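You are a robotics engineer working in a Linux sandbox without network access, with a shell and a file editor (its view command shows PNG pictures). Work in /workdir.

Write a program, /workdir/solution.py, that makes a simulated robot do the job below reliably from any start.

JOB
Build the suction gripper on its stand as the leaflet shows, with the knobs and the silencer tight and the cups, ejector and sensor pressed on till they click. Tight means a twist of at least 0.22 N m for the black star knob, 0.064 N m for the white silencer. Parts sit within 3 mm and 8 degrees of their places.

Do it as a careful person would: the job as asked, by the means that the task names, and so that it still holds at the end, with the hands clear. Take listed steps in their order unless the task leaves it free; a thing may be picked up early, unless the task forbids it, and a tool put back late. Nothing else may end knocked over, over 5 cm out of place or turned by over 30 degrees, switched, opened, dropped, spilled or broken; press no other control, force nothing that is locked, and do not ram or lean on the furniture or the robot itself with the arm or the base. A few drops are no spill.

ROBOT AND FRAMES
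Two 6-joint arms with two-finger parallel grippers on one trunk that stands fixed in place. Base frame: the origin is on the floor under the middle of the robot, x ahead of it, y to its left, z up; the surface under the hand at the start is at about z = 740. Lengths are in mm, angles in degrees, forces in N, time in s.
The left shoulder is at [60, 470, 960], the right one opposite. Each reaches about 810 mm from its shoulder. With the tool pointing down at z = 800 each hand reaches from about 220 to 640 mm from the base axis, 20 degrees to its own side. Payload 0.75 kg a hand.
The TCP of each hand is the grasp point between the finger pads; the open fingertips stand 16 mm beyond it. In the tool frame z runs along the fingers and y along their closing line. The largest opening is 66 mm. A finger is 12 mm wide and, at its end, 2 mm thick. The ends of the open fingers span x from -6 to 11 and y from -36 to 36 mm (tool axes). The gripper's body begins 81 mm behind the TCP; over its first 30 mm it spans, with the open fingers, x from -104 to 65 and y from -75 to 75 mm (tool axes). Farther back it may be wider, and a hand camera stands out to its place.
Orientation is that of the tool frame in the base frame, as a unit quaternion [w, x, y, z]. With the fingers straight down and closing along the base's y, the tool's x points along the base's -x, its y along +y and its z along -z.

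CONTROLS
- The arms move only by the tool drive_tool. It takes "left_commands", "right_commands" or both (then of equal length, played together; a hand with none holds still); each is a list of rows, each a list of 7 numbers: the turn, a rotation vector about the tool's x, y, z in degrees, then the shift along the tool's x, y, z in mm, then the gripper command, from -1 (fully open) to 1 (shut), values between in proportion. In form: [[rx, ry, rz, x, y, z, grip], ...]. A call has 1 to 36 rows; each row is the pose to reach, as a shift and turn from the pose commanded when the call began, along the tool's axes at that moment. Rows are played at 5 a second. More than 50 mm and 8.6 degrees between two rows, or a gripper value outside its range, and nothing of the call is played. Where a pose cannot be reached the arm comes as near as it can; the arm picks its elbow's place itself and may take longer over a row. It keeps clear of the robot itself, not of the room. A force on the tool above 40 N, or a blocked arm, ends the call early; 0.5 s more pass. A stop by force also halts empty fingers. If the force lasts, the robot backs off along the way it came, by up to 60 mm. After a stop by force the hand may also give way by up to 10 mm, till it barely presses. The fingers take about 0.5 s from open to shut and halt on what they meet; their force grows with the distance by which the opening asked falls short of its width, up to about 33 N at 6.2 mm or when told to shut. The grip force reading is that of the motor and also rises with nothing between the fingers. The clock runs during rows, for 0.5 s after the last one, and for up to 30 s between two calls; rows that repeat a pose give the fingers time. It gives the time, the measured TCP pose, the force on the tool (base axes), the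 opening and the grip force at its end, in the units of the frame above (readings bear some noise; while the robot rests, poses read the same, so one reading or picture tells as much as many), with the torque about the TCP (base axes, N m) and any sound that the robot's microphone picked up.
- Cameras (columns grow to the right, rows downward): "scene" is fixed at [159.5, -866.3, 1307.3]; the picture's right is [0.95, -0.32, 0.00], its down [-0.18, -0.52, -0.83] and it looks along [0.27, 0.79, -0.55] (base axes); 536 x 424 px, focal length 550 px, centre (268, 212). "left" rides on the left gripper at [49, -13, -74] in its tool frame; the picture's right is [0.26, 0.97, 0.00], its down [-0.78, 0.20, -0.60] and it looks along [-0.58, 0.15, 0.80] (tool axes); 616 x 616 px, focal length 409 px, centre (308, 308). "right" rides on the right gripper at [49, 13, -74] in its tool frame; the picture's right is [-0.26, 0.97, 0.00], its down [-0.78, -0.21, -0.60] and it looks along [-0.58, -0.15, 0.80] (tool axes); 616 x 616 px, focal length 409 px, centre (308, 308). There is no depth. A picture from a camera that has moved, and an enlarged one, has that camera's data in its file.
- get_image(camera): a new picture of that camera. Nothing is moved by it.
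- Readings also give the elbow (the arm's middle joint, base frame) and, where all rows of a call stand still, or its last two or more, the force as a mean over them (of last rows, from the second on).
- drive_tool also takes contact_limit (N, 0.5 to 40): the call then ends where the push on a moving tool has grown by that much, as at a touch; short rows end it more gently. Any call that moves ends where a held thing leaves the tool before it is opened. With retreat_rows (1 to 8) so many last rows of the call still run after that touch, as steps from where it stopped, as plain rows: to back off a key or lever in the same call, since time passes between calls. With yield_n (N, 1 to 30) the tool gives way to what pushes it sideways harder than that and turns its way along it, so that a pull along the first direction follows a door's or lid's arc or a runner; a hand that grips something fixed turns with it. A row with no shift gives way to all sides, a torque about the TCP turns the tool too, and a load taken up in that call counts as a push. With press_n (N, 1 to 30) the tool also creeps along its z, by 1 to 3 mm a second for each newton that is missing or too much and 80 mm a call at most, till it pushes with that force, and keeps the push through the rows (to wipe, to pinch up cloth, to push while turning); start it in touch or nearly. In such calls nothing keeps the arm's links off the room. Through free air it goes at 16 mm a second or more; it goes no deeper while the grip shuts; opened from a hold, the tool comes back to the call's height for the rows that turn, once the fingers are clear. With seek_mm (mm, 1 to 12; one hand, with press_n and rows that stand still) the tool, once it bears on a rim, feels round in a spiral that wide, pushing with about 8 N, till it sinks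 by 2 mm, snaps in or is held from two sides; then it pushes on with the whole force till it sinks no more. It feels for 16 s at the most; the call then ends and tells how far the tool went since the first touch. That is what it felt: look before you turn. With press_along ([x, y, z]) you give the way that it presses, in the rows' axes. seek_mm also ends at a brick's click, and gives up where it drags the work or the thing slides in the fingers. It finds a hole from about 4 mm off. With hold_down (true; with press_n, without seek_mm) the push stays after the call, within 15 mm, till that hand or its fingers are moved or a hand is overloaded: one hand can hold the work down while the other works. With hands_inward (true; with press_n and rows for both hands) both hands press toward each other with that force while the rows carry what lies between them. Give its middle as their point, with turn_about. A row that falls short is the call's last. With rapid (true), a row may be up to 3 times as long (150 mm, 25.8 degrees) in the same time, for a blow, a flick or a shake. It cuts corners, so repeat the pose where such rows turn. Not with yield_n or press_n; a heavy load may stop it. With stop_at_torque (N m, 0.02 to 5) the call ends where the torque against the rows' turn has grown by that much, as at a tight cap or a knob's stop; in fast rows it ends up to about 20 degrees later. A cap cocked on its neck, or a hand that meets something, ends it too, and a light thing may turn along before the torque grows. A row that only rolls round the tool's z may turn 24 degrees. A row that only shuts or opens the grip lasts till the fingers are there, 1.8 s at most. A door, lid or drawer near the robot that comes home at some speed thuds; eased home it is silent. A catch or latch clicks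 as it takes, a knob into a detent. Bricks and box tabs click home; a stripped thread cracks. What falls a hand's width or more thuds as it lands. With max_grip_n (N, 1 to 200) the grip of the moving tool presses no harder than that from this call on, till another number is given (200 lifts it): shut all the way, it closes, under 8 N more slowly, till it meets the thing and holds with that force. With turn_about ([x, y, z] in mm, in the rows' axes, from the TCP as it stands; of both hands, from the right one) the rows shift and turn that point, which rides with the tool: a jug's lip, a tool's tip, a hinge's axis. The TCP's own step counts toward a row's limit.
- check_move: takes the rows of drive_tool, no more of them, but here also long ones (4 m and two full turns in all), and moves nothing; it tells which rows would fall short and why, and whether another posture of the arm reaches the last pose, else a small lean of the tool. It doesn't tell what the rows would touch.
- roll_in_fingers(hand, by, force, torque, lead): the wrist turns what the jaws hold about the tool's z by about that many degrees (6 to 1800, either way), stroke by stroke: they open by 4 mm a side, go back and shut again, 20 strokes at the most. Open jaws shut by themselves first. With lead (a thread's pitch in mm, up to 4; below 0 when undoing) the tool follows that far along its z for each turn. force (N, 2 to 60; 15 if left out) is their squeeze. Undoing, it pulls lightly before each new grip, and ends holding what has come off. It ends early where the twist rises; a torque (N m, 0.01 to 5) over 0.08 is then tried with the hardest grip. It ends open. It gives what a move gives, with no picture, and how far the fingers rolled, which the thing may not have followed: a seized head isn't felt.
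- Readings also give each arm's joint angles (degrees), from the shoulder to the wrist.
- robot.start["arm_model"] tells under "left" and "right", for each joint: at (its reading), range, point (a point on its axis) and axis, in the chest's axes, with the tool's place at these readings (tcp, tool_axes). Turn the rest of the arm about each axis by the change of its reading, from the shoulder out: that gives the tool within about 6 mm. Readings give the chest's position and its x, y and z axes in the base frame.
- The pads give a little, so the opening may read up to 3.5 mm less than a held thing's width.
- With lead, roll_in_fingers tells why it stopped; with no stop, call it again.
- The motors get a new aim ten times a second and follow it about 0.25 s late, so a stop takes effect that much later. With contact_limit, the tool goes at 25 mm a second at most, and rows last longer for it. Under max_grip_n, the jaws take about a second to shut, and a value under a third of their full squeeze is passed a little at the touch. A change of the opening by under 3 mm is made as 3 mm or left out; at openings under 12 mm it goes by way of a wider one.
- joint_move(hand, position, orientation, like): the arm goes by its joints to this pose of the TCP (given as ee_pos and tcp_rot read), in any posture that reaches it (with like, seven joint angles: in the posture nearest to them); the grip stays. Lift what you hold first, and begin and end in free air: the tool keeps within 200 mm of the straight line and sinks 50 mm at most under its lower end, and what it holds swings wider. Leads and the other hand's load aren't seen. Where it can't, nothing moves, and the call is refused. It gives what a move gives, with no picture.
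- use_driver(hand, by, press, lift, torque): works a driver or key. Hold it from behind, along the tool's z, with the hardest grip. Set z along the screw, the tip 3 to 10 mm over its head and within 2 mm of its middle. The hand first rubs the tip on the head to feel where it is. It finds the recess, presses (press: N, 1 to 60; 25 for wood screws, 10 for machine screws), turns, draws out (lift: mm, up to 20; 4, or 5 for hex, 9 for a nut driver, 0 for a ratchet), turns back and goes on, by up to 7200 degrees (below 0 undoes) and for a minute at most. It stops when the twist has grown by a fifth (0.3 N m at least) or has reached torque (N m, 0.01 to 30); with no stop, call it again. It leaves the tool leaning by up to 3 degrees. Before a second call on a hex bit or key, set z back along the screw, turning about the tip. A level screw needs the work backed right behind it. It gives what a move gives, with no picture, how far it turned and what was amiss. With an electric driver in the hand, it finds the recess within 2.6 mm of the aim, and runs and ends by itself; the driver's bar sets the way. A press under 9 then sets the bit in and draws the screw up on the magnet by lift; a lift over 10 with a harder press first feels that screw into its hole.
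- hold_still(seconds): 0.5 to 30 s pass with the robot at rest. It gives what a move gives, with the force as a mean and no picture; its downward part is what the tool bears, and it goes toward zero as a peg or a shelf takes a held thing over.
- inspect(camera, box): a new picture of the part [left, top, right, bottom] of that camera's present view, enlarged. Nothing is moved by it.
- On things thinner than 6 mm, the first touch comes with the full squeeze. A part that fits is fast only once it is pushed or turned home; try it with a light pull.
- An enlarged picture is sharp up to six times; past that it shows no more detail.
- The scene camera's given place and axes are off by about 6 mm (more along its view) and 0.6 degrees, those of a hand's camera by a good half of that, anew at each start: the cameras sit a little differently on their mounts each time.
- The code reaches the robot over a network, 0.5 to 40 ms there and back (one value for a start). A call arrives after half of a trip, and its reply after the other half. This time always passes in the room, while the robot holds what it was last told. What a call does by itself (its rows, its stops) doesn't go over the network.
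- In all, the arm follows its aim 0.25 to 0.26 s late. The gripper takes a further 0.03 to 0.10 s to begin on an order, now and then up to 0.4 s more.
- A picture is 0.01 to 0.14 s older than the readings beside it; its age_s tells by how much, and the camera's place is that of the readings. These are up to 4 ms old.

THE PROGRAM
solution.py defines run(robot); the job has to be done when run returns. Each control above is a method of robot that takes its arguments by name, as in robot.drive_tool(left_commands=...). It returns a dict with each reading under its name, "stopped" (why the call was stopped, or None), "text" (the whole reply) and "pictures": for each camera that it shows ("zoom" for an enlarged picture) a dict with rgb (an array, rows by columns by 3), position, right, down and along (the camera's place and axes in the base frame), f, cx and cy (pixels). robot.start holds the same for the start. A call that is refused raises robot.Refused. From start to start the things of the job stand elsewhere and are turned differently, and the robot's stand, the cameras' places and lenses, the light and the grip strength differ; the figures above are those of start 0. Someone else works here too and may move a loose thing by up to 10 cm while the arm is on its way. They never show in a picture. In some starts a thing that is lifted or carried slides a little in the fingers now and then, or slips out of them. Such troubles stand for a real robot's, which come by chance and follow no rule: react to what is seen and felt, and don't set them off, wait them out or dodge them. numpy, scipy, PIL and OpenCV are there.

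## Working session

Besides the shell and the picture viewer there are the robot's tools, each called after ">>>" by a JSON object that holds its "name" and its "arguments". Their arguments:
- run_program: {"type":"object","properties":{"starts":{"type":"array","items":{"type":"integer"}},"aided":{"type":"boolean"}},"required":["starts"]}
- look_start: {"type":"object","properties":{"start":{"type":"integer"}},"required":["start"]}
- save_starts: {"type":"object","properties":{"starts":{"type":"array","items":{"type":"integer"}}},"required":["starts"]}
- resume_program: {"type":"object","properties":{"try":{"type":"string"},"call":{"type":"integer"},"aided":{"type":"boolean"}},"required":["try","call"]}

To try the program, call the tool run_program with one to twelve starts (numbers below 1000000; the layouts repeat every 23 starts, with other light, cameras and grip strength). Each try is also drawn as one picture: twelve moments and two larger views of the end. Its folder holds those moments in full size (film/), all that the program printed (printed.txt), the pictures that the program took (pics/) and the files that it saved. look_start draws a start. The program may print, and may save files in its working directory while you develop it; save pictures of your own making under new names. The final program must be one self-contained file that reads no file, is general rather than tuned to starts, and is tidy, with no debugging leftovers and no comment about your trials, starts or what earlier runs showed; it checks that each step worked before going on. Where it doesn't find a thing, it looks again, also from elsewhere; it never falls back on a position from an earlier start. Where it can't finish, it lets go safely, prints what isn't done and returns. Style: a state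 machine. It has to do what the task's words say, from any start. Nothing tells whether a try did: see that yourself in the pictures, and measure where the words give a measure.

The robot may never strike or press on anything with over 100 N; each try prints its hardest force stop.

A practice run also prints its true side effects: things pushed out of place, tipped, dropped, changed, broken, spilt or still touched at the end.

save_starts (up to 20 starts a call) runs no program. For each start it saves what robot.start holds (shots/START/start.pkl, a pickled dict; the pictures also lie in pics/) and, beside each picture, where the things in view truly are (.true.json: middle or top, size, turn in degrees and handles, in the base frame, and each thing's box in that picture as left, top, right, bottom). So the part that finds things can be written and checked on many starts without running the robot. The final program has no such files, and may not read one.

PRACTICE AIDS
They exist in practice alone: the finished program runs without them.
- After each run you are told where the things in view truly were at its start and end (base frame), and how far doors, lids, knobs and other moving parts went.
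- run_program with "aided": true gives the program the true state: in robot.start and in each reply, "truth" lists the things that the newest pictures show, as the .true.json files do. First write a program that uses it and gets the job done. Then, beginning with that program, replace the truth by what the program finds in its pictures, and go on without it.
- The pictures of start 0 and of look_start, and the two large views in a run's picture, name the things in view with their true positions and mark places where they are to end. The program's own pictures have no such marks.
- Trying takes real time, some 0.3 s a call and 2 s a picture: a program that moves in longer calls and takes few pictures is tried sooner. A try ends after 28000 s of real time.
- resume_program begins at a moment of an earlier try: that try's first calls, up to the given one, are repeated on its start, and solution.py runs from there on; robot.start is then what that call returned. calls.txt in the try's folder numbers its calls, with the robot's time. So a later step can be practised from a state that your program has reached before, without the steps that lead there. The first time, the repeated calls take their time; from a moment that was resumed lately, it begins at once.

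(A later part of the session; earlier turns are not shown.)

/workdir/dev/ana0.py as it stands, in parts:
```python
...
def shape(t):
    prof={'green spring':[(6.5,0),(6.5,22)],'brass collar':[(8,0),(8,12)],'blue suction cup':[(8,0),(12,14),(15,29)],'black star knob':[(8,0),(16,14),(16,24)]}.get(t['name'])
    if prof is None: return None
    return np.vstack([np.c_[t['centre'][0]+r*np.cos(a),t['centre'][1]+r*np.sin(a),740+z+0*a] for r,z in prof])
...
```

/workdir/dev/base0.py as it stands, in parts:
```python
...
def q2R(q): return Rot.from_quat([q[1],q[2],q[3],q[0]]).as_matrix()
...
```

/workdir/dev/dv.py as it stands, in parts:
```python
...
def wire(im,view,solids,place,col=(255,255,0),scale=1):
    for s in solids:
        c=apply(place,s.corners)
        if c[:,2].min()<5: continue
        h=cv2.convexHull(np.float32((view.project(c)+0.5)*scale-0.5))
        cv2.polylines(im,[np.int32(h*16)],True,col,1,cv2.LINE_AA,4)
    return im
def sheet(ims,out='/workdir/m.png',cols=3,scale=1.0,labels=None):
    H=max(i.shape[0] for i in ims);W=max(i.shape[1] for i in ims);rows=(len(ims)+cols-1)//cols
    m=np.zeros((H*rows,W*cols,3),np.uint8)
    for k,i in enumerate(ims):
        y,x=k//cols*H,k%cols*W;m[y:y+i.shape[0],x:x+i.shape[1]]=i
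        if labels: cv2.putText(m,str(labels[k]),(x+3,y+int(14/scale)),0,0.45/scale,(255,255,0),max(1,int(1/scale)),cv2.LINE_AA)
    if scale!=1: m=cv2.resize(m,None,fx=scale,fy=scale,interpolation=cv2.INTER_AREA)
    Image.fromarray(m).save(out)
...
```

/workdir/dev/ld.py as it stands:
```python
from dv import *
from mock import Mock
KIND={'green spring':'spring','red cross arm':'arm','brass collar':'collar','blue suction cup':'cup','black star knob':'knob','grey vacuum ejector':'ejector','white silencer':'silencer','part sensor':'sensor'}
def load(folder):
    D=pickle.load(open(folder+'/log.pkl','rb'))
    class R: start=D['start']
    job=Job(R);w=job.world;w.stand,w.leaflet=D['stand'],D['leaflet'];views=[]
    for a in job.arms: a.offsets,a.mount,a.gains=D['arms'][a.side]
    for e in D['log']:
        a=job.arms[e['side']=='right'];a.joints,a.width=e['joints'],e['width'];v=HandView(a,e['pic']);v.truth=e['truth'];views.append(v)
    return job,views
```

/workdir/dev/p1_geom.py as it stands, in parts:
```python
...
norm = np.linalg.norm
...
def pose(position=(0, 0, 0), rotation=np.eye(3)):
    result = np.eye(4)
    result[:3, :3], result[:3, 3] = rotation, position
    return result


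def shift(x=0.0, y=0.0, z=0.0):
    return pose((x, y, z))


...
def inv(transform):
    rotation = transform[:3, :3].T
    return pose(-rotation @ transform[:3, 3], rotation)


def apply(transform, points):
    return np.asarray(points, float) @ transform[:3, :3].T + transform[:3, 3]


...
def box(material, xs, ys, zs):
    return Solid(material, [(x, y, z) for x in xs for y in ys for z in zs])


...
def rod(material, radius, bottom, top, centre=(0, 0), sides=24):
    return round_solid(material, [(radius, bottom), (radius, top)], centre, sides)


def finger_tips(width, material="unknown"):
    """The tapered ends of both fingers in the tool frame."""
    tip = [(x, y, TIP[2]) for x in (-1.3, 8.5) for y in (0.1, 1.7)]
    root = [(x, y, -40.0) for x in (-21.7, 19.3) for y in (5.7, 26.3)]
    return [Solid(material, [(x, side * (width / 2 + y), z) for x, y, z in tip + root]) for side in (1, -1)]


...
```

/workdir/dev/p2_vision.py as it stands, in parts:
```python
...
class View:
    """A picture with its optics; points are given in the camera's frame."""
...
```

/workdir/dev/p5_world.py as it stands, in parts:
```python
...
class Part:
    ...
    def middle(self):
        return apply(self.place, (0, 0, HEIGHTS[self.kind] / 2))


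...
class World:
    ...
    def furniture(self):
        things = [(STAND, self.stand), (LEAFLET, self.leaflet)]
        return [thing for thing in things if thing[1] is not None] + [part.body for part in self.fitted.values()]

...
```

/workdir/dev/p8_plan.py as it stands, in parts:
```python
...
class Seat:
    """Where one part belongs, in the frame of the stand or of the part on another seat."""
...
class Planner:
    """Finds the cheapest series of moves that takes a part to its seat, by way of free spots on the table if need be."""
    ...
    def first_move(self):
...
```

```bash
cd /workdir; cat > dev/t20.py <<'E'
from ld import *
ims=[];lab=[]
for st,kinds in (('015_start1','silencer collar'),('016_start10','silencer'),('016_start14','knob sensor'),('016_start17','silencer collar'),('016_start7','knob sensor silencer')):
    f='runs/'+st;job,V=load(f);w=job.world;w.loose,w.table=pickle.load(open(f+'/parts.pkl','rb'))
    for kind in kinds.split():
        seat=[s for g in STEPS for s in g if s.kind==kind][0];seat=Seat('x',kind,None,shift(0,100,80),10)
        for p in [p for p in w.loose if p.kind==kind]:
            m=Planner(w,job.arms,p,seat,0).first_move()
            if m is None or m.cost>12:
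                im=np.full((300,300,3),60,np.uint8);P=lambda X:np.int32((150+(p.middle[1::-1]-X[...,1::-1])*1.5)*16)
                for so,pl in w.furniture()+[q.body for q in w.loose]:
                    for s in so: cv2.polylines(im,[cv2.convexHull(P(apply(pl,s.corners)))],True,(255,255,255) if s.material not in('black','yellow') else (255,255,0),1,cv2.LINE_AA,4)
                for a in job.arms: cv2.line(im,(2400,2400),tuple(P(a.chain.shoulder)),(0,160,0),1,8,4)
                ims.append(im);lab.append(f'{st[9:]} {kind} {[int(norm((p.middle-a.chain.shoulder)[:2])) for a in job.arms]} {m and m.cost}')
sheet(ims,cols=5,labels=lab)
E
python3 dev/t20.py
```

```text
(no output)
```

View /workdir/m.png

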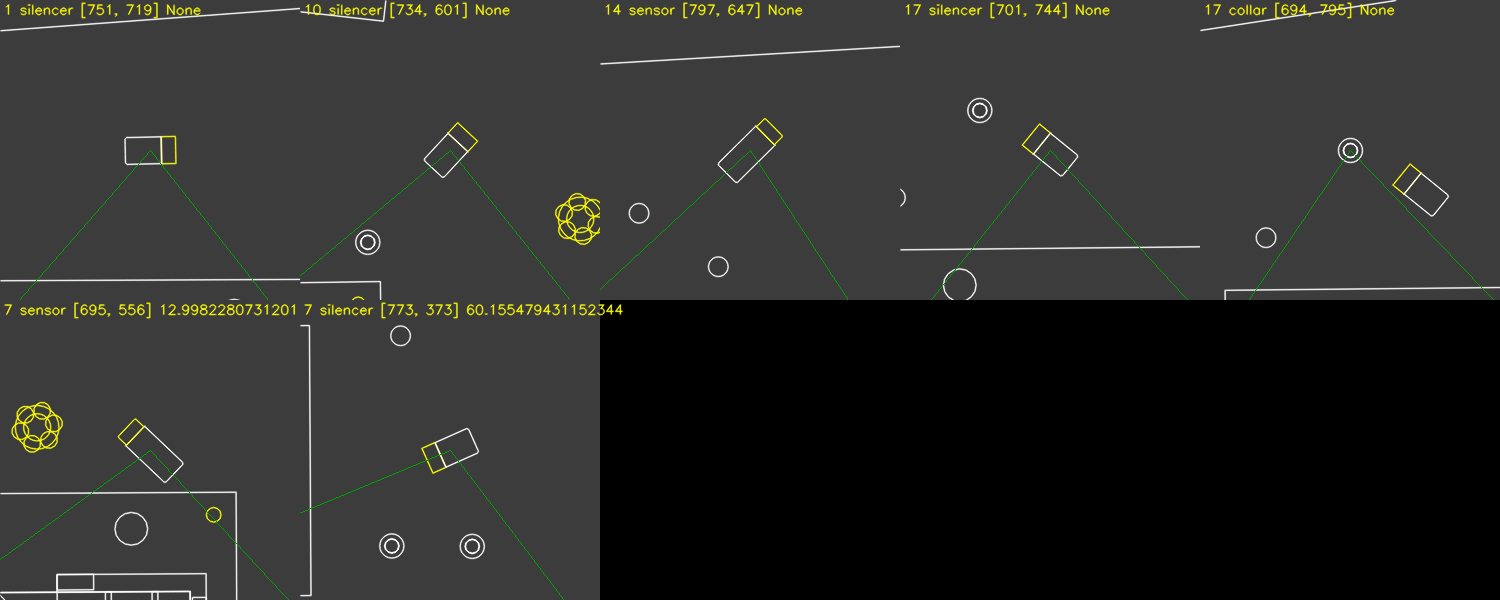

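```bash
cd /workdir; cat > dev/t21.py <<'E'
from dv import *
from base0 import q2R
L=pickle.load(open(glob.glob(f'runs/005_*/log.pkl')[0],'rb'));ims=[]
B=[box("unknown", (-36, 40), (-78, 78), (-112, -78)), box("unknown", (30, 70), (-32, 32), (-112, -60)),box("unknown", (-108, -25), (-48, 48), (-150, -94)), rod("unknown", 50, -240, -112, sides=8)]
for k in range(0,12):
    e=L[k];print(k,e['side'],e['cam'],e['pic']['rgb'].shape,round(e['pic']['f']))
    if k%2==0: continue
    v=View(e['pic']);best=None
    for sd in ('left','right'):
        if sd==e['cam']: continue
        T=inv(v.read)@pose(e['r'][sd+'_ee_pos'],q2R(e['r'][sd+'_tcp_rot']))
        if best is None or norm(T[:2,3]/T[2,3])<norm(best[:2,3]/best[2,3]): best=T
    im=np.uint8(255*(v.rgb/255)**.55);wire(im,v,B+finger_tips(66),best);ims.append(cv2.resize(im,(540,540*im.shape[0]//im.shape[1])))
sheet(ims,cols=3)
E
python3 dev/t21.py
```

```text
0 right right (616, 616, 3) 409
1 right right (616, 616, 3) 841
2 right right (616, 616, 3) 409
3 right right (616, 616, 3) 841
4 right right (616, 616, 3) 409
5 right right (616, 616, 3) 841
6 right right (616, 616, 3) 409
7 right right (616, 616, 3) 841
8 right right (616, 616, 3) 409
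9 right right (616, 616, 3) 841
10 right right (616, 616, 3) 409
11 right right (616, 616, 3) 841
```

View /workdir/m.png

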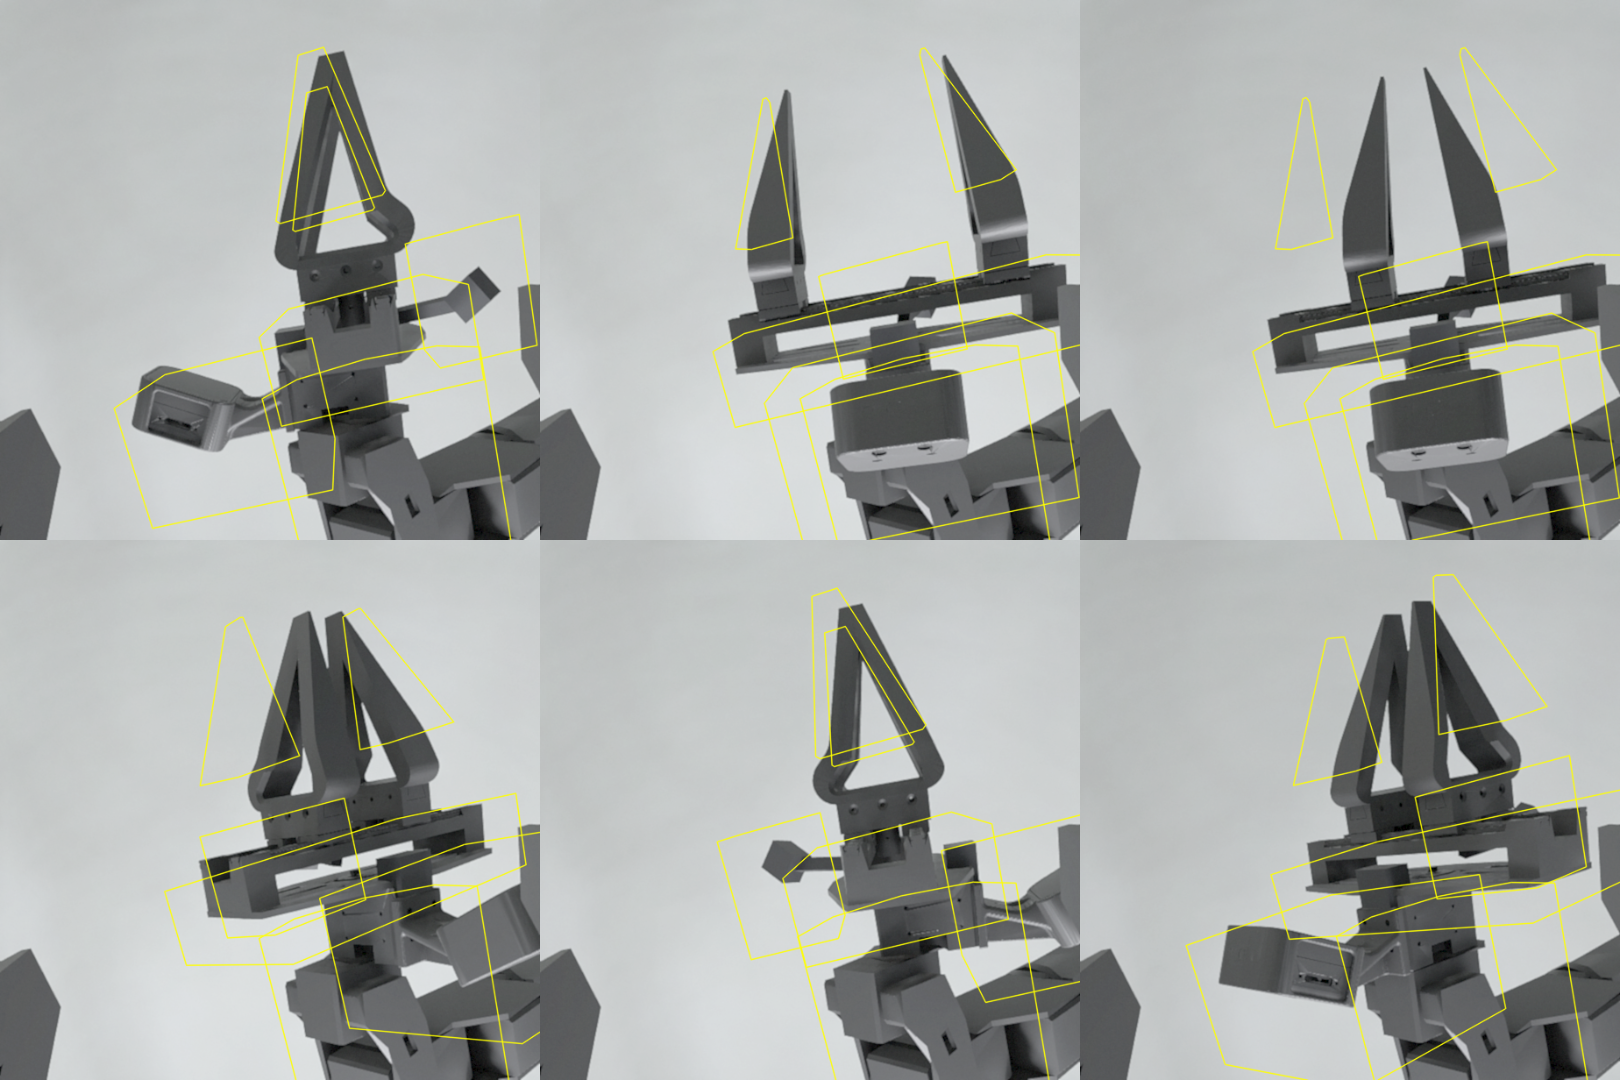

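```bash
cd /workdir && wc -l dev/p*_*.py && cat dev/p1_geom.py
```

```text
  231 dev/p1_geom.py
  196 dev/p2_vision.py
   66 dev/p3_kin.py
  179 dev/p4_arm.py
  195 dev/p5_world.py
  176 dev/p6_find.py
   57 dev/p7_travel.py
  183 dev/p8_plan.py
  108 dev/p9_job.py
 1391 total
"""Builds the suction gripper on its stand, in the order of the leaflet.

The hand cameras fit solid models of the stand, the parts and the fingers to the edges in their pictures.
These fits calibrate the arms and guide every grasp and every insertion. A state machine takes each part
from the table to its seat, checks the outcome and repeats the steps that failed.
Lengths are in mm, angles in degrees, forces in N.
"""
import copy
import itertools

import cv2
import numpy as np
from scipy.optimize import least_squares
from scipy.spatial import ConvexHull
from scipy.spatial.transform import Rotation

TABLE = 740.0
TIP = np.array([3.6, 0.0, 15.5])  # middle between the fingertips, in the tool frame
EX, EY, EZ = np.eye(3)
norm = np.linalg.norm


# ---------------------------------------------------------------- poses

def turn(vector):
    """Rotation matrix of a rotation vector."""
    return cv2.Rodrigues(np.radians(np.asarray(vector, float)))[0]


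def turn_vector(matrix):
    return np.degrees(Rotation.from_matrix(matrix[:3, :3]).as_rotvec())


def nearest_rotation(axes):
    left, _, right = np.linalg.svd(np.array(axes, float).T)
    return left @ right


def pose(position=(0, 0, 0), rotation=np.eye(3)):
    result = np.eye(4)
    result[:3, :3], result[:3, 3] = rotation, position
    return result


def shift(x=0.0, y=0.0, z=0.0):
    return pose((x, y, z))


def spin(x=0.0, y=0.0, z=0.0):
    return pose(rotation=turn((x, y, z)))


def step(vector):
    """Pose made of a rotation vector and a shift."""
    return pose(vector[3:6], turn(vector[:3]))


def step_vector(transform):
    return np.r_[turn_vector(transform), transform[:3, 3]]


def inv(transform):
    rotation = transform[:3, :3].T
    return pose(-rotation @ transform[:3, 3], rotation)


def apply(transform, points):
    return np.asarray(points, float) @ transform[:3, :3].T + transform[:3, 3]


def unit(vector):
    return vector / np.maximum(norm(vector, axis=-1, keepdims=True), 1e-9)


def wrap(angle, period=360.0):
    return (angle + period / 2) % period - period / 2


def heading(vector):
    return float(np.degrees(np.arctan2(vector[1], vector[0])))


def angle_between(a, b):
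    return float(np.degrees(np.arccos(np.clip(unit(a) @ unit(b), -1, 1))))


def align(a, b):
    """Smallest rotation that takes direction a to direction b."""
    return turn(unit(np.cross(a, b)) * angle_between(a, b))


def tool_down(position, yaw):
    """Tool pose with the fingers down; the hand camera looks along the heading yaw."""
    return pose(position, turn((0, 0, yaw)) @ np.diag([-1.0, 1.0, -1.0]))


# ---------------------------------------------------------------- solids

class Solid:
    """A convex body of one material."""

    def __init__(self, material, corners):
        self.material = material
        self.corners = np.asarray(corners, float)
        self.hull = ConvexHull(self.corners)
        self.planes = np.unique(self.hull.equations.round(5), axis=0)


def surface(solids, spacing):
    """Points spread over the faces of solids."""
    points = [solid.corners for solid in solids]
    for solid in solids:
        for a, b, c in solid.corners[solid.hull.simplices]:
            count = int(norm([b - a, c - a, c - b], axis=1).max() / spacing) + 1
            i, j = np.tril_indices(count + 1)
            points.append(a + (np.outer(i - j, b - a) + np.outer(j, c - a)) / count)
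    points = np.vstack(points)
    return points[np.unique(np.floor(points / spacing), axis=0, return_index=True)[1]]


def box(material, xs, ys, zs):
    return Solid(material, [(x, y, z) for x in xs for y in ys for z in zs])


def round_solid(material, rings, centre=(0, 0), sides=24):
    """A solid of revolution through the given (radius, height) rings."""
    angles = np.arange(sides) * 2 * np.pi / sides
    circle = np.c_[np.cos(angles), np.sin(angles)] * 2 / (1 + np.cos(np.pi / sides))
    return Solid(material, np.vstack([np.c_[centre + r * circle, np.full(sides, z)] for r, z in rings]))


def rod(material, radius, bottom, top, centre=(0, 0), sides=24):
    return round_solid(material, [(radius, bottom), (radius, top)], centre, sides)


def finger_tips(width, material="unknown"):
    """The tapered ends of both fingers in the tool frame."""
    tip = [(x, y, TIP[2]) for x in (-1.3, 8.5) for y in (0.1, 1.7)]
    root = [(x, y, -40.0) for x in (-21.7, 19.3) for y in (5.7, 26.3)]
    return [Solid(material, [(x, side * (width / 2 + y), z) for x, y, z in tip + root]) for side in (1, -1)]


def finger_roots(width):
    """The thick ends of both fingers, which hide the lower part of a hand camera's picture."""
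    section = [(-24, -36), (19, -38), (27, -43), (31, -52), (28, -62), (-24, -78), (18, -78)]
    return [Solid("unknown", [(x, side * (width / 2 + y), z) for x, z in section for y in (5, 30)]) for side in (1, -1)]


FINGER = np.vstack([surface(finger_tips(0)[:1], 4.0), surface(finger_roots(0)[:1], 10.0)])
PALM = surface([box("unknown", (-36, 40), (-78, 78), (-112, -78)), box("unknown", (30, 70), (-32, 32), (-112, -60)),
                box("unknown", (-108, -25), (-48, 48), (-150, -94)), rod("unknown", 50, -240, -112, sides=8)], 16.0)


def hand_points(width):
    """Points on the hand's surface in the tool frame."""
    finger = FINGER + (0, width / 2, 0)
    return np.vstack([finger, finger * (1, -1, 1), PALM])


# ---------------------------------------------------------------- the stand and the parts

PLATE, BEAM = 11.0, 50.0  # tops of the stand's plate and of the beam, above the table
STUD_Y, PIN_X, FRAME_Y, RING_Y = 110.0, 66.0, 28.0, -46.0
BAR, PIN_TOP = 10.0, 58.0  # heights on a cross arm


def stand_solids():
    solids = [box("metal", (-90, 90), (-180, 180), (3, PLATE)),
              box("metal", (-24, 24), (-149, 149), (BEAM - 1.5, BEAM)),
              box("unknown", (-24, 24), (-149, 149), (35, BEAM - 1.5)),
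              rod("unknown", 32, PLATE, 35, sides=12)]
    for end in (1, -1):
        solids += [box("cream", (-35.8, 35.8), (end * 60.3, end * 159.7), (PLATE, 35)),
                   box("cream", (-20, 20), (end * 150.5, end * 159.7), (35, 44)),
                   rod("unknown", 4.2, BEAM, BEAM + 25, (0, end * STUD_Y), 8),
                   box("black", (end * 11.8, end * 13.9), (FRAME_Y - 30.9, FRAME_Y + 30.9), (BEAM, BEAM + 5.5)),
                   box("black", (-13.9, 13.9), (FRAME_Y + end * 28.8, FRAME_Y + end * 30.9), (BEAM, BEAM + 5.5))]
        for side in (1, -1):
            solids += [rod("cream", 10.8, PLATE, BEAM - 1, (side * PIN_X, end * STUD_Y), 16),
                       rod("black", 4.8, PLATE, PLATE + 0.4, (side * 75, end * 165), 12),
                       box("cream", (side * 25.5, side * 35.8), (end * 60.3, end * 84.7), (35, 44)),
                       box("unknown", (-24, 24), end * STUD_Y + side * np.array([13.6, 17.5]), (BEAM, BEAM + 3))]
    for start in range(0, 360, 30):
        angles = np.radians([start, start + 15, start + 30])
        wall = [(13.4, a) for a in angles] + [(10.1, a) for a in angles[::2]]
        solids.append(Solid("black", [(r * np.cos(a), RING_Y + r * np.sin(a), z)
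                                      for r, a in wall for z in (BEAM, BEAM + 12)]))
    return solids


def star(radius, centre, sides):
    return round_solid("black", [(radius - 1, 12.6), (radius, 13.6), (radius, 22.6), (radius - 3.6, 26)], centre, sides)


STAND = stand_solids()
SHEET = np.array([424.0, 300.0, 27.0])  # the leaflet's width and height, and how far it leans back
SHEET_RISE = SHEET[1] * np.array([np.sin(np.radians(SHEET[2])), 0, np.cos(np.radians(SHEET[2]))])
LEAFLET = [Solid("white", [corner + (0, side * SHEET[0] / 2, 0) for side in (1, -1)
                           for corner in (np.zeros(3), SHEET_RISE, SHEET_RISE * (1, 1, 0))])]

# Each part stands on the origin of its frame with z up, as it sits in the finished gripper.
SHAPES = {
    "arm": [box("red", (-85, 85), (-13, 13), (0, BAR))]
    + [round_solid("steel", [(3.9, BAR), (3.9, PIN_TOP - 1.5), (2.5, PIN_TOP)], (x, 0), 16) for x in (PIN_X, -PIN_X)],
    "knob": [rod("black", 9, 0, 12.6), star(14.5, (0, 0), 24)]
    + [star(5.5, turn((0, 0, angle))[:2, 0] * 11.5, 12) for angle in range(0, 360, 60)],
    "sensor": [round_solid("steel", [(8, 0), (9, 1), (9, 36)]), round_solid("yellow", [(8.4, 36), (8.4, 43.3), (7.7, 44)])],
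    "ejector": [box("grey", (-28, 28), (-11, 11), (0, 26)), round_solid("brass", [(3.6, 26), (3.6, 33.7), (2.4, 35)])]
    + [rod("navy", 5.5, 26, 29, (x, 0), 16) for x in (20, -20)],
    "silencer": [rod("black", 9, 0, 9.5), round_solid("white", [(8.9, 9.5), (8.9, 32.5), (7.9, 33.6)])],
    "spring": [rod("green", 6.5, 0, 22)],
    "collar": [rod("brass", 8, 0, 12)] + [rod("unknown", 4.6, z - 0.05, z + 0.05, sides=12) for z in (0, 12)],
    "cup": [rod("blue", 8.9, 0, 12.4)] + [round_solid("blue", [(9, z - 3), (13.45, z), (9, z + 3)]) for z in (15.4, 21.5)]
    + [round_solid("blue", [(9, 23.5), (14.9, 28.5), (14.9, 29)])],
}
HEIGHTS = {kind: max(solid.corners[:, 2].max() for solid in solids) for kind, solids in SHAPES.items()}
SKINS = {kind: surface(solids, 4.0) for kind, solids in SHAPES.items()}
PERIODS = {"arm": 180, "ejector": 180, "knob": 60}  # the other parts are round
REVERSIBLE = ("spring", "collar")


def resting(kind, tilt=(0, 0, 0)):
    """Pose of a part that rests on a level surface, with its middle above the origin."""
    place = spin(*tilt) @ shift(z=-HEIGHTS[kind] / 2)
    return shift(z=-min(apply(place, solid.corners)[:, 2].min() for solid in SHAPES[kind])) @ place


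# The ways in which a part can rest besides standing upright.
TILTS = {"arm": [(101, 0, 0)], "knob": [(0, 90, 0), (0, 180, 0)], "ejector": [(90, 0, 0), (0, 90, 0)],
         "cup": [(0, 80, 0), (0, 180, 0)]}
RESTS = {kind: [resting(kind, tilt) for tilt in [(0, 0, 0)] + TILTS.get(kind, [(0, 90, 0)])] for kind in SHAPES}
```

```bash
cd /workdir && cat dev/p2_vision.py dev/p3_kin.py
```

```text
# ---------------------------------------------------------------- edges in pictures

# Look of each material: red against green, yellow against blue, brightness.
LOOKS = {
    "table": (-0.04, 0.0, 0.0), "metal": (0.0, -0.02, 0.0), "steel": (0.0, 0.0, 0.0),
    "cream": (0.0, 0.17, 0.0), "brass": (0.25, 0.75, 0.0), "yellow": (0.2, 0.75, 0.0),
    "red": (1.2, 0.5, 0.0), "blue": (-0.45, -0.85, 0.0), "navy": (-0.05, -0.6, 0.0), "green": (-0.6, 0.1, 0.0),
    "grey": (0.0, -0.11, 0.0), "white": (0.0, 0.0, 0.15), "black": (0.0, 0.0, -0.4), "unknown": (0.0, 0.0, 0.0),
}


def edge_strength(change, contrast):
    """How much a change of look across an edge (0 to 1) speaks for an edge with the expected contrast."""
    expected = (change * contrast).sum(-1) / np.maximum((contrast ** 2).sum(-1), 0.02)
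    return np.maximum(np.tanh(expected / 0.3), 0.6 * np.tanh(norm(change, axis=-1) / 0.05) * (expected > -0.1))


class View:
    """A picture with its optics; points are given in the camera's frame."""

    def __init__(self, picture, gains=(1.0, 1.0, 1.0)):
        self.rgb = picture["rgb"]
        self.f = float(picture["f"])
        self.centre = np.array([picture["cx"], picture["cy"]]) - 0.5
        self.read = pose(picture["position"], nearest_rotation([picture[k] for k in ("right", "down", "along")]))
        self.size = np.array(self.rgb.shape[1::-1])
        self.balance(gains)

    def balance(self, gains):
        self.colour = cv2.GaussianBlur(self.rgb.astype(np.float32), (0, 0), 0.7) * np.float32(gains)
        red, green, blue = cv2.split(self.colour)
        self.light = (red + green + blue) / 3
        level = self.light + 18
        self.looks = cv2.merge([(red - green) / level, ((red + green) / 2 - blue) / level, 0.3 * np.log(level)])

    def project(self, points):
        points = np.asarray(points, float)
        return self.centre + self.f * points[..., :2] / np.maximum(points[..., 2:], 1.0)

    def rays(self, pixels):
        pixels = np.asarray(pixels, float)
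        return np.concatenate([(pixels - self.centre) / self.f, np.ones(pixels.shape[:-1] + (1,))], axis=-1)

    def inside(self, pixels, margin=0.0):
        return np.all((pixels >= margin) & (pixels <= self.size - 1 - margin), axis=-1)

    def sample(self, image, pixels):
        pixels = np.float32(pixels)
        return cv2.remap(image, pixels[..., 0], pixels[..., 1], cv2.INTER_LINEAR, borderMode=cv2.BORDER_REPLICATE)

    def strips(self, image, pixels, normals, offsets):
        """The image along each normal, averaged over a strip three pixels wide."""
        lines = pixels[:, None] + offsets[None, :, None] * normals[:, None]
        tangents = (normals[:, ::-1] * (1, -1))[:, None]
        return sum(self.sample(image, lines + side * tangents) for side in (-1, 0, 1)) / 3

    def cast(self, bodies, pixels):
        """Index of the first solid behind each pixel (-1 for none), counted through the (solids, pose) bodies."""
        rays = self.rays(pixels)
        depth, hit, index = np.full(len(rays), np.inf), np.full(len(rays), -1), -1
        for solids, place in bodies:
            eye, local = inv(place)[:3, 3], rays @ place[:3, :3]
            for solid in solids:
                index += 1
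                corners = apply(place, solid.corners)
                if corners[:, 2].max() < 2:
                    continue
                near = np.arange(len(rays))
                if corners[:, 2].min() > 2:
                    outline = self.project(corners)
                    near = np.flatnonzero(np.all((pixels >= outline.min(0)) & (pixels <= outline.max(0)), axis=1))
                if not len(near):
                    continue
                slope = local[near] @ solid.planes[:, :3].T
                crossing = -(solid.planes[:, :3] @ eye + solid.planes[:, 3]) / np.where(slope == 0, 1e-12, slope)
                enter = np.where(slope < 0, crossing, 0).max(1)
                leave = np.where(slope >= 0, crossing, np.inf).min(1)
                first = (enter < leave) & (enter < depth[near])
                depth[near[first]], hit[near[first]] = enter[first], index
        return hit

    def outline(self, bodies, spacing=5.0):
        """Visible outline points of the first body: place in that body, normal in the picture, expected contrast."""
        solids, place = bodies[0]
        points, normals, owners, sources = [], [], [], []
        for index, solid in enumerate(solids):
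            corners = apply(place, solid.corners)
            pixels = self.project(corners)
            outside = np.any(pixels.max(0) < 0) or np.any(pixels.min(0) > self.size)
            if outside or corners[:, 2].min() < 15 or solid.material == "unknown":
                continue
            start = cv2.convexHull(np.float32(pixels), returnPoints=False).ravel()
            end = np.roll(start, -1)
            sides = pixels[end] - pixels[start]
            reached = np.r_[0, np.cumsum(norm(sides, axis=1))]
            count = max(8, int(reached[-1] / spacing))
            along = (np.arange(count) + 0.5) * reached[-1] / count
            side = np.searchsorted(reached, along) - 1
            share = ((along - reached[side]) / (reached[side + 1] - reached[side]))[:, None]
            points.append(solid.corners[start[side]] * (1 - share) + solid.corners[end[side]] * share)
            normals.append(unit(sides[side][:, ::-1] * (1, -1)))
            owners.append(np.full(count, index))
            sources.append(np.c_[np.full(count, index), start[side], end[side], share])
        if not points:
            return np.zeros((0, 3)), np.zeros((0, 2)), np.zeros((0, 3))
        points, normals, owners, sources = map(np.concatenate, (points, normals, owners, sources))
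        pixels = self.project(apply(place, points))
        keep = self.inside(pixels, 4)
        points, normals, owners, pixels, sources = (a[keep] for a in (points, normals, owners, pixels, sources))
        offsets = (-0.6, -1.8, 0.6, 2.5)
        hits = self.cast(bodies, np.vstack([pixels + d * normals for d in offsets])).reshape(len(offsets), -1)
        names = np.array([s.material for group, _ in bodies for s in group] + ["table"])
        looks = np.array([LOOKS[name] for name in names])
        contrast = looks[hits[0]] - looks[hits[2]]
        keep = (hits[0] == owners) & (names[hits[0]] == names[hits[1]]) & (names[hits[2]] == names[hits[3]])
        inner, outer = names[hits[0]], names[hits[2]]
        keep &= ((norm(contrast, axis=1) > 0.09) | (inner == "steel")) & (inner != outer) & (outer != "unknown")
        self.sources = sources[keep]
        return points[keep], normals[keep], contrast[keep]

    def edges(self, pixels, normals, contrast, reach):
        """Offset along each normal to the likeliest edge, and how clear that edge is."""
        offsets = np.arange(-reach - 1.5, reach + 1.51, 0.5)
        looks = self.strips(self.looks, pixels, normals, offsets)
        strength = edge_strength(looks[:, :-4] - looks[:, 4:], contrast[:, None])
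        peaks = (strength[:, 1:-1] >= strength[:, :-2]) & (strength[:, 1:-1] >= strength[:, 2:])
        strength, offsets = strength[:, 1:-1] * peaks, offsets[3:-3]
        best, rows = (strength * (1 - 0.4 * (offsets / reach) ** 2)).argmax(1), np.arange(len(pixels))
        clarity, found = np.clip((strength[rows, best] - 0.15) / 0.5, 0, 1), offsets[best]
        # Plain colours mix evenly across an edge, so they place it without bias.
        colours = self.strips(self.colour, pixels + found[:, None] * normals, normals, np.arange(-2.5, 2.51, 0.5))
        profile = np.einsum("ijk,ik->ij", colours, unit(colours[:, 1] - colours[:, -2]))
        drop = profile[:, :-2] - profile[:, 2:]
        best = drop[:, 1:-1].argmax(1) + 1
        before, top, after = drop[rows, best - 1], drop[rows, best], drop[rows, best + 1]
        fine = np.clip(0.5 * (before - after) / np.minimum(before - 2 * top + after, -1e-6), -0.5, 0.5)
        return found + 0.5 * (best - 4 + fine), clarity

    def slide(self, bodies, reach):
        """Moves the first body across the line of sight, by up to reach pixels, to where its outline fits best."""
        place = bodies[0][1]
        points, normals, contrast = self.outline(bodies, 4.0)
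        if len(points) < 8:
            return place, 0.0
        points, normals, contrast = (a[::len(points) // 120 + 1] for a in (points, normals, contrast))
        seen = apply(place, points)
        steps = np.arange(-(reach // 1.5), reach // 1.5 + 1) * 1.5
        moves = np.stack(np.meshgrid(steps, steps), axis=-1).reshape(-1, 2)
        pixels, across = self.project(seen)[:, None] + moves, 1.3 * normals[:, None]
        change = self.sample(self.looks, pixels - across) - self.sample(self.looks, pixels + across)
        merit = edge_strength(change, contrast[:, None]).mean(0) * (1 - 0.1 * (norm(moves, axis=1) / reach) ** 2)
        best = merit.argmax()
        return shift(*moves[best] * seen[:, 2].mean() / self.f) @ place, float(merit[best])


class Fit:
    """Pose of a body in the camera's frame, refined from a guess by the edges of its outline.

    spread is the guess's uncertainty about and along the axes of the frame `axes` (given in the body).
    """

    def __init__(self, view, solids, guess, spread, others=(), reaches=(6, 3, 2), axes=np.eye(4), start=None, spacing=4.0):
        prior = np.diag(1 / np.square(np.asarray(spread, float)))
        self.place, self.information = guess if start is None else start, prior
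        self.count, self.support, self.error = 0, 0.0, np.inf
        for reach in reaches:
            points, normals, contrast = view.outline([(solids, self.place), *others], spacing)
            if len(points) < 8:
                self.count, self.support = len(points), 0.0
                return
            pixels = view.project(apply(self.place, points))
            offsets, clarity = view.edges(pixels, normals, contrast, reach)
            targets = (pixels * normals).sum(1) + offsets
            local = apply(inv(axes), points)
            for scale in np.geomspace(max(reach / 2, 0.6), max(reach / 6, 0.6), 5):
                frame = self.place @ axes
                seen = apply(frame, local)
                miss = targets - (view.project(seen) * normals).sum(1)
                slope = np.c_[normals, -(normals * seen[:, :2]).sum(1) / seen[:, 2]] * view.f / seen[:, 2:]
                slope = slope @ frame[:3, :3]
                slope = np.c_[np.radians(np.cross(local, slope)), slope]
                weight = 0.6 * clarity / (1 + (miss / scale) ** 2) ** 2 / (1 + scale ** 2)
                self.information = prior + (slope.T * weight) @ slope
                pull = prior @ step_vector(inv(guess @ axes) @ frame)
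                change = np.linalg.solve(self.information, slope.T @ (weight * miss) - pull)
                self.place = frame @ step(change) @ inv(axes)
        good = (clarity > 0.3) & (abs(miss) < 1.3)
        self.count, self.support = int(good.sum()), float(good.mean())
        self.error = float(np.sqrt(np.mean(miss[good] ** 2))) if good.any() else np.inf
        self.marks = points, normals, targets, good

    @property
    def spread(self):
        return np.sqrt(np.diag(np.linalg.inv(self.information)))


# ---------------------------------------------------------------- arm kinematics

JOINTS = [0, 1, 3, 4, 5, 6]  # the moving ones among the seven that are read


def turns(axis, angles):
    """Rotation matrices about one coordinate axis (0, 1 or 2) for an array of angles."""
    angles = np.radians(angles)
    i, j = (axis + 1) % 3, (axis + 2) % 3
    result = np.zeros(np.shape(angles) + (3, 3))
    result[..., axis, axis] = 1
    result[..., i, i] = result[..., j, j] = np.cos(angles)
    result[..., j, i], result[..., i, j] = np.sin(angles), -np.sin(angles)
    return result


class Chain:
    """Closed-form kinematics of one arm: waist, shoulder, elbow and a spherical wrist. Works on arrays of poses."""

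    def __init__(self, model, chest):
        home, self.limits, axes, points = (np.array(model[key], float)[JOINTS] for key in ("at", "range", "axis", "point"))
        self.shoulder = points[1] + chest
        tool = pose(np.array(model["tcp"]) + chest, nearest_rotation(model["tool_axes"]))
        upper, fore = points[2] - points[1], points[4] - points[2]
        self.upper, self.fore = norm(upper), norm(fore)
        self.wrist = apply(inv(tool), points[4] + chest)
        waist = heading(points[4] - points[1])
        plane = turns(2, waist)
        self.signs = np.sign((axes * [EZ, plane[:, 1], plane[:, 1], fore, plane[:, 1], tool[:3, 2]]).sum(1))
        first, second = (-heading((link @ plane)[::2]) for link in (upper, fore))
        self.zero = np.r_[waist, first, second - first, self.signs[3:] * home[3:]] - self.signs * home
        self.flange = np.eye(3)
        self.flange = self.forward(home)[:3, :3].T @ tool[:3, :3]

    def links(self, joints):
        """Places of the elbow and the wrist, and the forearm's axes."""
        angles = self.zero + self.signs * joints
        plane = turns(2, angles[..., 0])
        forearm = plane @ turns(1, angles[..., 1] + angles[..., 2])
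        elbow = self.shoulder + self.upper * (plane @ turns(1, angles[..., 1]))[..., 0]
        return elbow, elbow + self.fore * forearm[..., 0], forearm

    def forward(self, joints):
        angles = self.zero + self.signs * joints
        _, wrist, forearm = self.links(joints)
        rotation = forearm @ turns(0, angles[..., 3]) @ turns(1, angles[..., 4]) @ turns(0, angles[..., 5]) @ self.flange
        result = np.zeros(wrist.shape[:-1] + (4, 4))
        result[..., :3, :3], result[..., :3, 3], result[..., 3, 3] = rotation, wrist - rotation @ self.wrist, 1
        return result

    def inverse(self, tools):
        """Joint angles with the elbow up and the wrist bent forward; NaN where a pose is out of reach."""
        reach = tools[..., :3, 3] + tools[..., :3, :3] @ self.wrist - self.shoulder
        distance = norm(reach, axis=-1)
        waist = np.degrees(np.arctan2(reach[..., 1], reach[..., 0]))
        slope = -np.degrees(np.arcsin(reach[..., 2] / distance))
        cosines = [(a ** 2 + distance ** 2 - b ** 2) / (2 * a * distance)
                   for a, b in ((self.upper, self.fore), (self.fore, self.upper))]
        first, second = np.degrees(np.arccos(np.where(np.abs(cosines) <= 1, cosines, np.nan)))
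        forearm = turns(2, waist) @ turns(1, slope + second)
        hand = np.swapaxes(forearm, -1, -2) @ tools[..., :3, :3] @ self.flange.T
        wrist = np.degrees([np.arctan2(hand[..., 1, 0], -hand[..., 2, 0]), np.arccos(np.clip(hand[..., 0, 0], -1, 1)),
                            np.arctan2(hand[..., 0, 1], hand[..., 0, 2])])
        return wrap((np.stack([waist, slope - first, first + second, *wrist], axis=-1) - self.zero) * self.signs)
```

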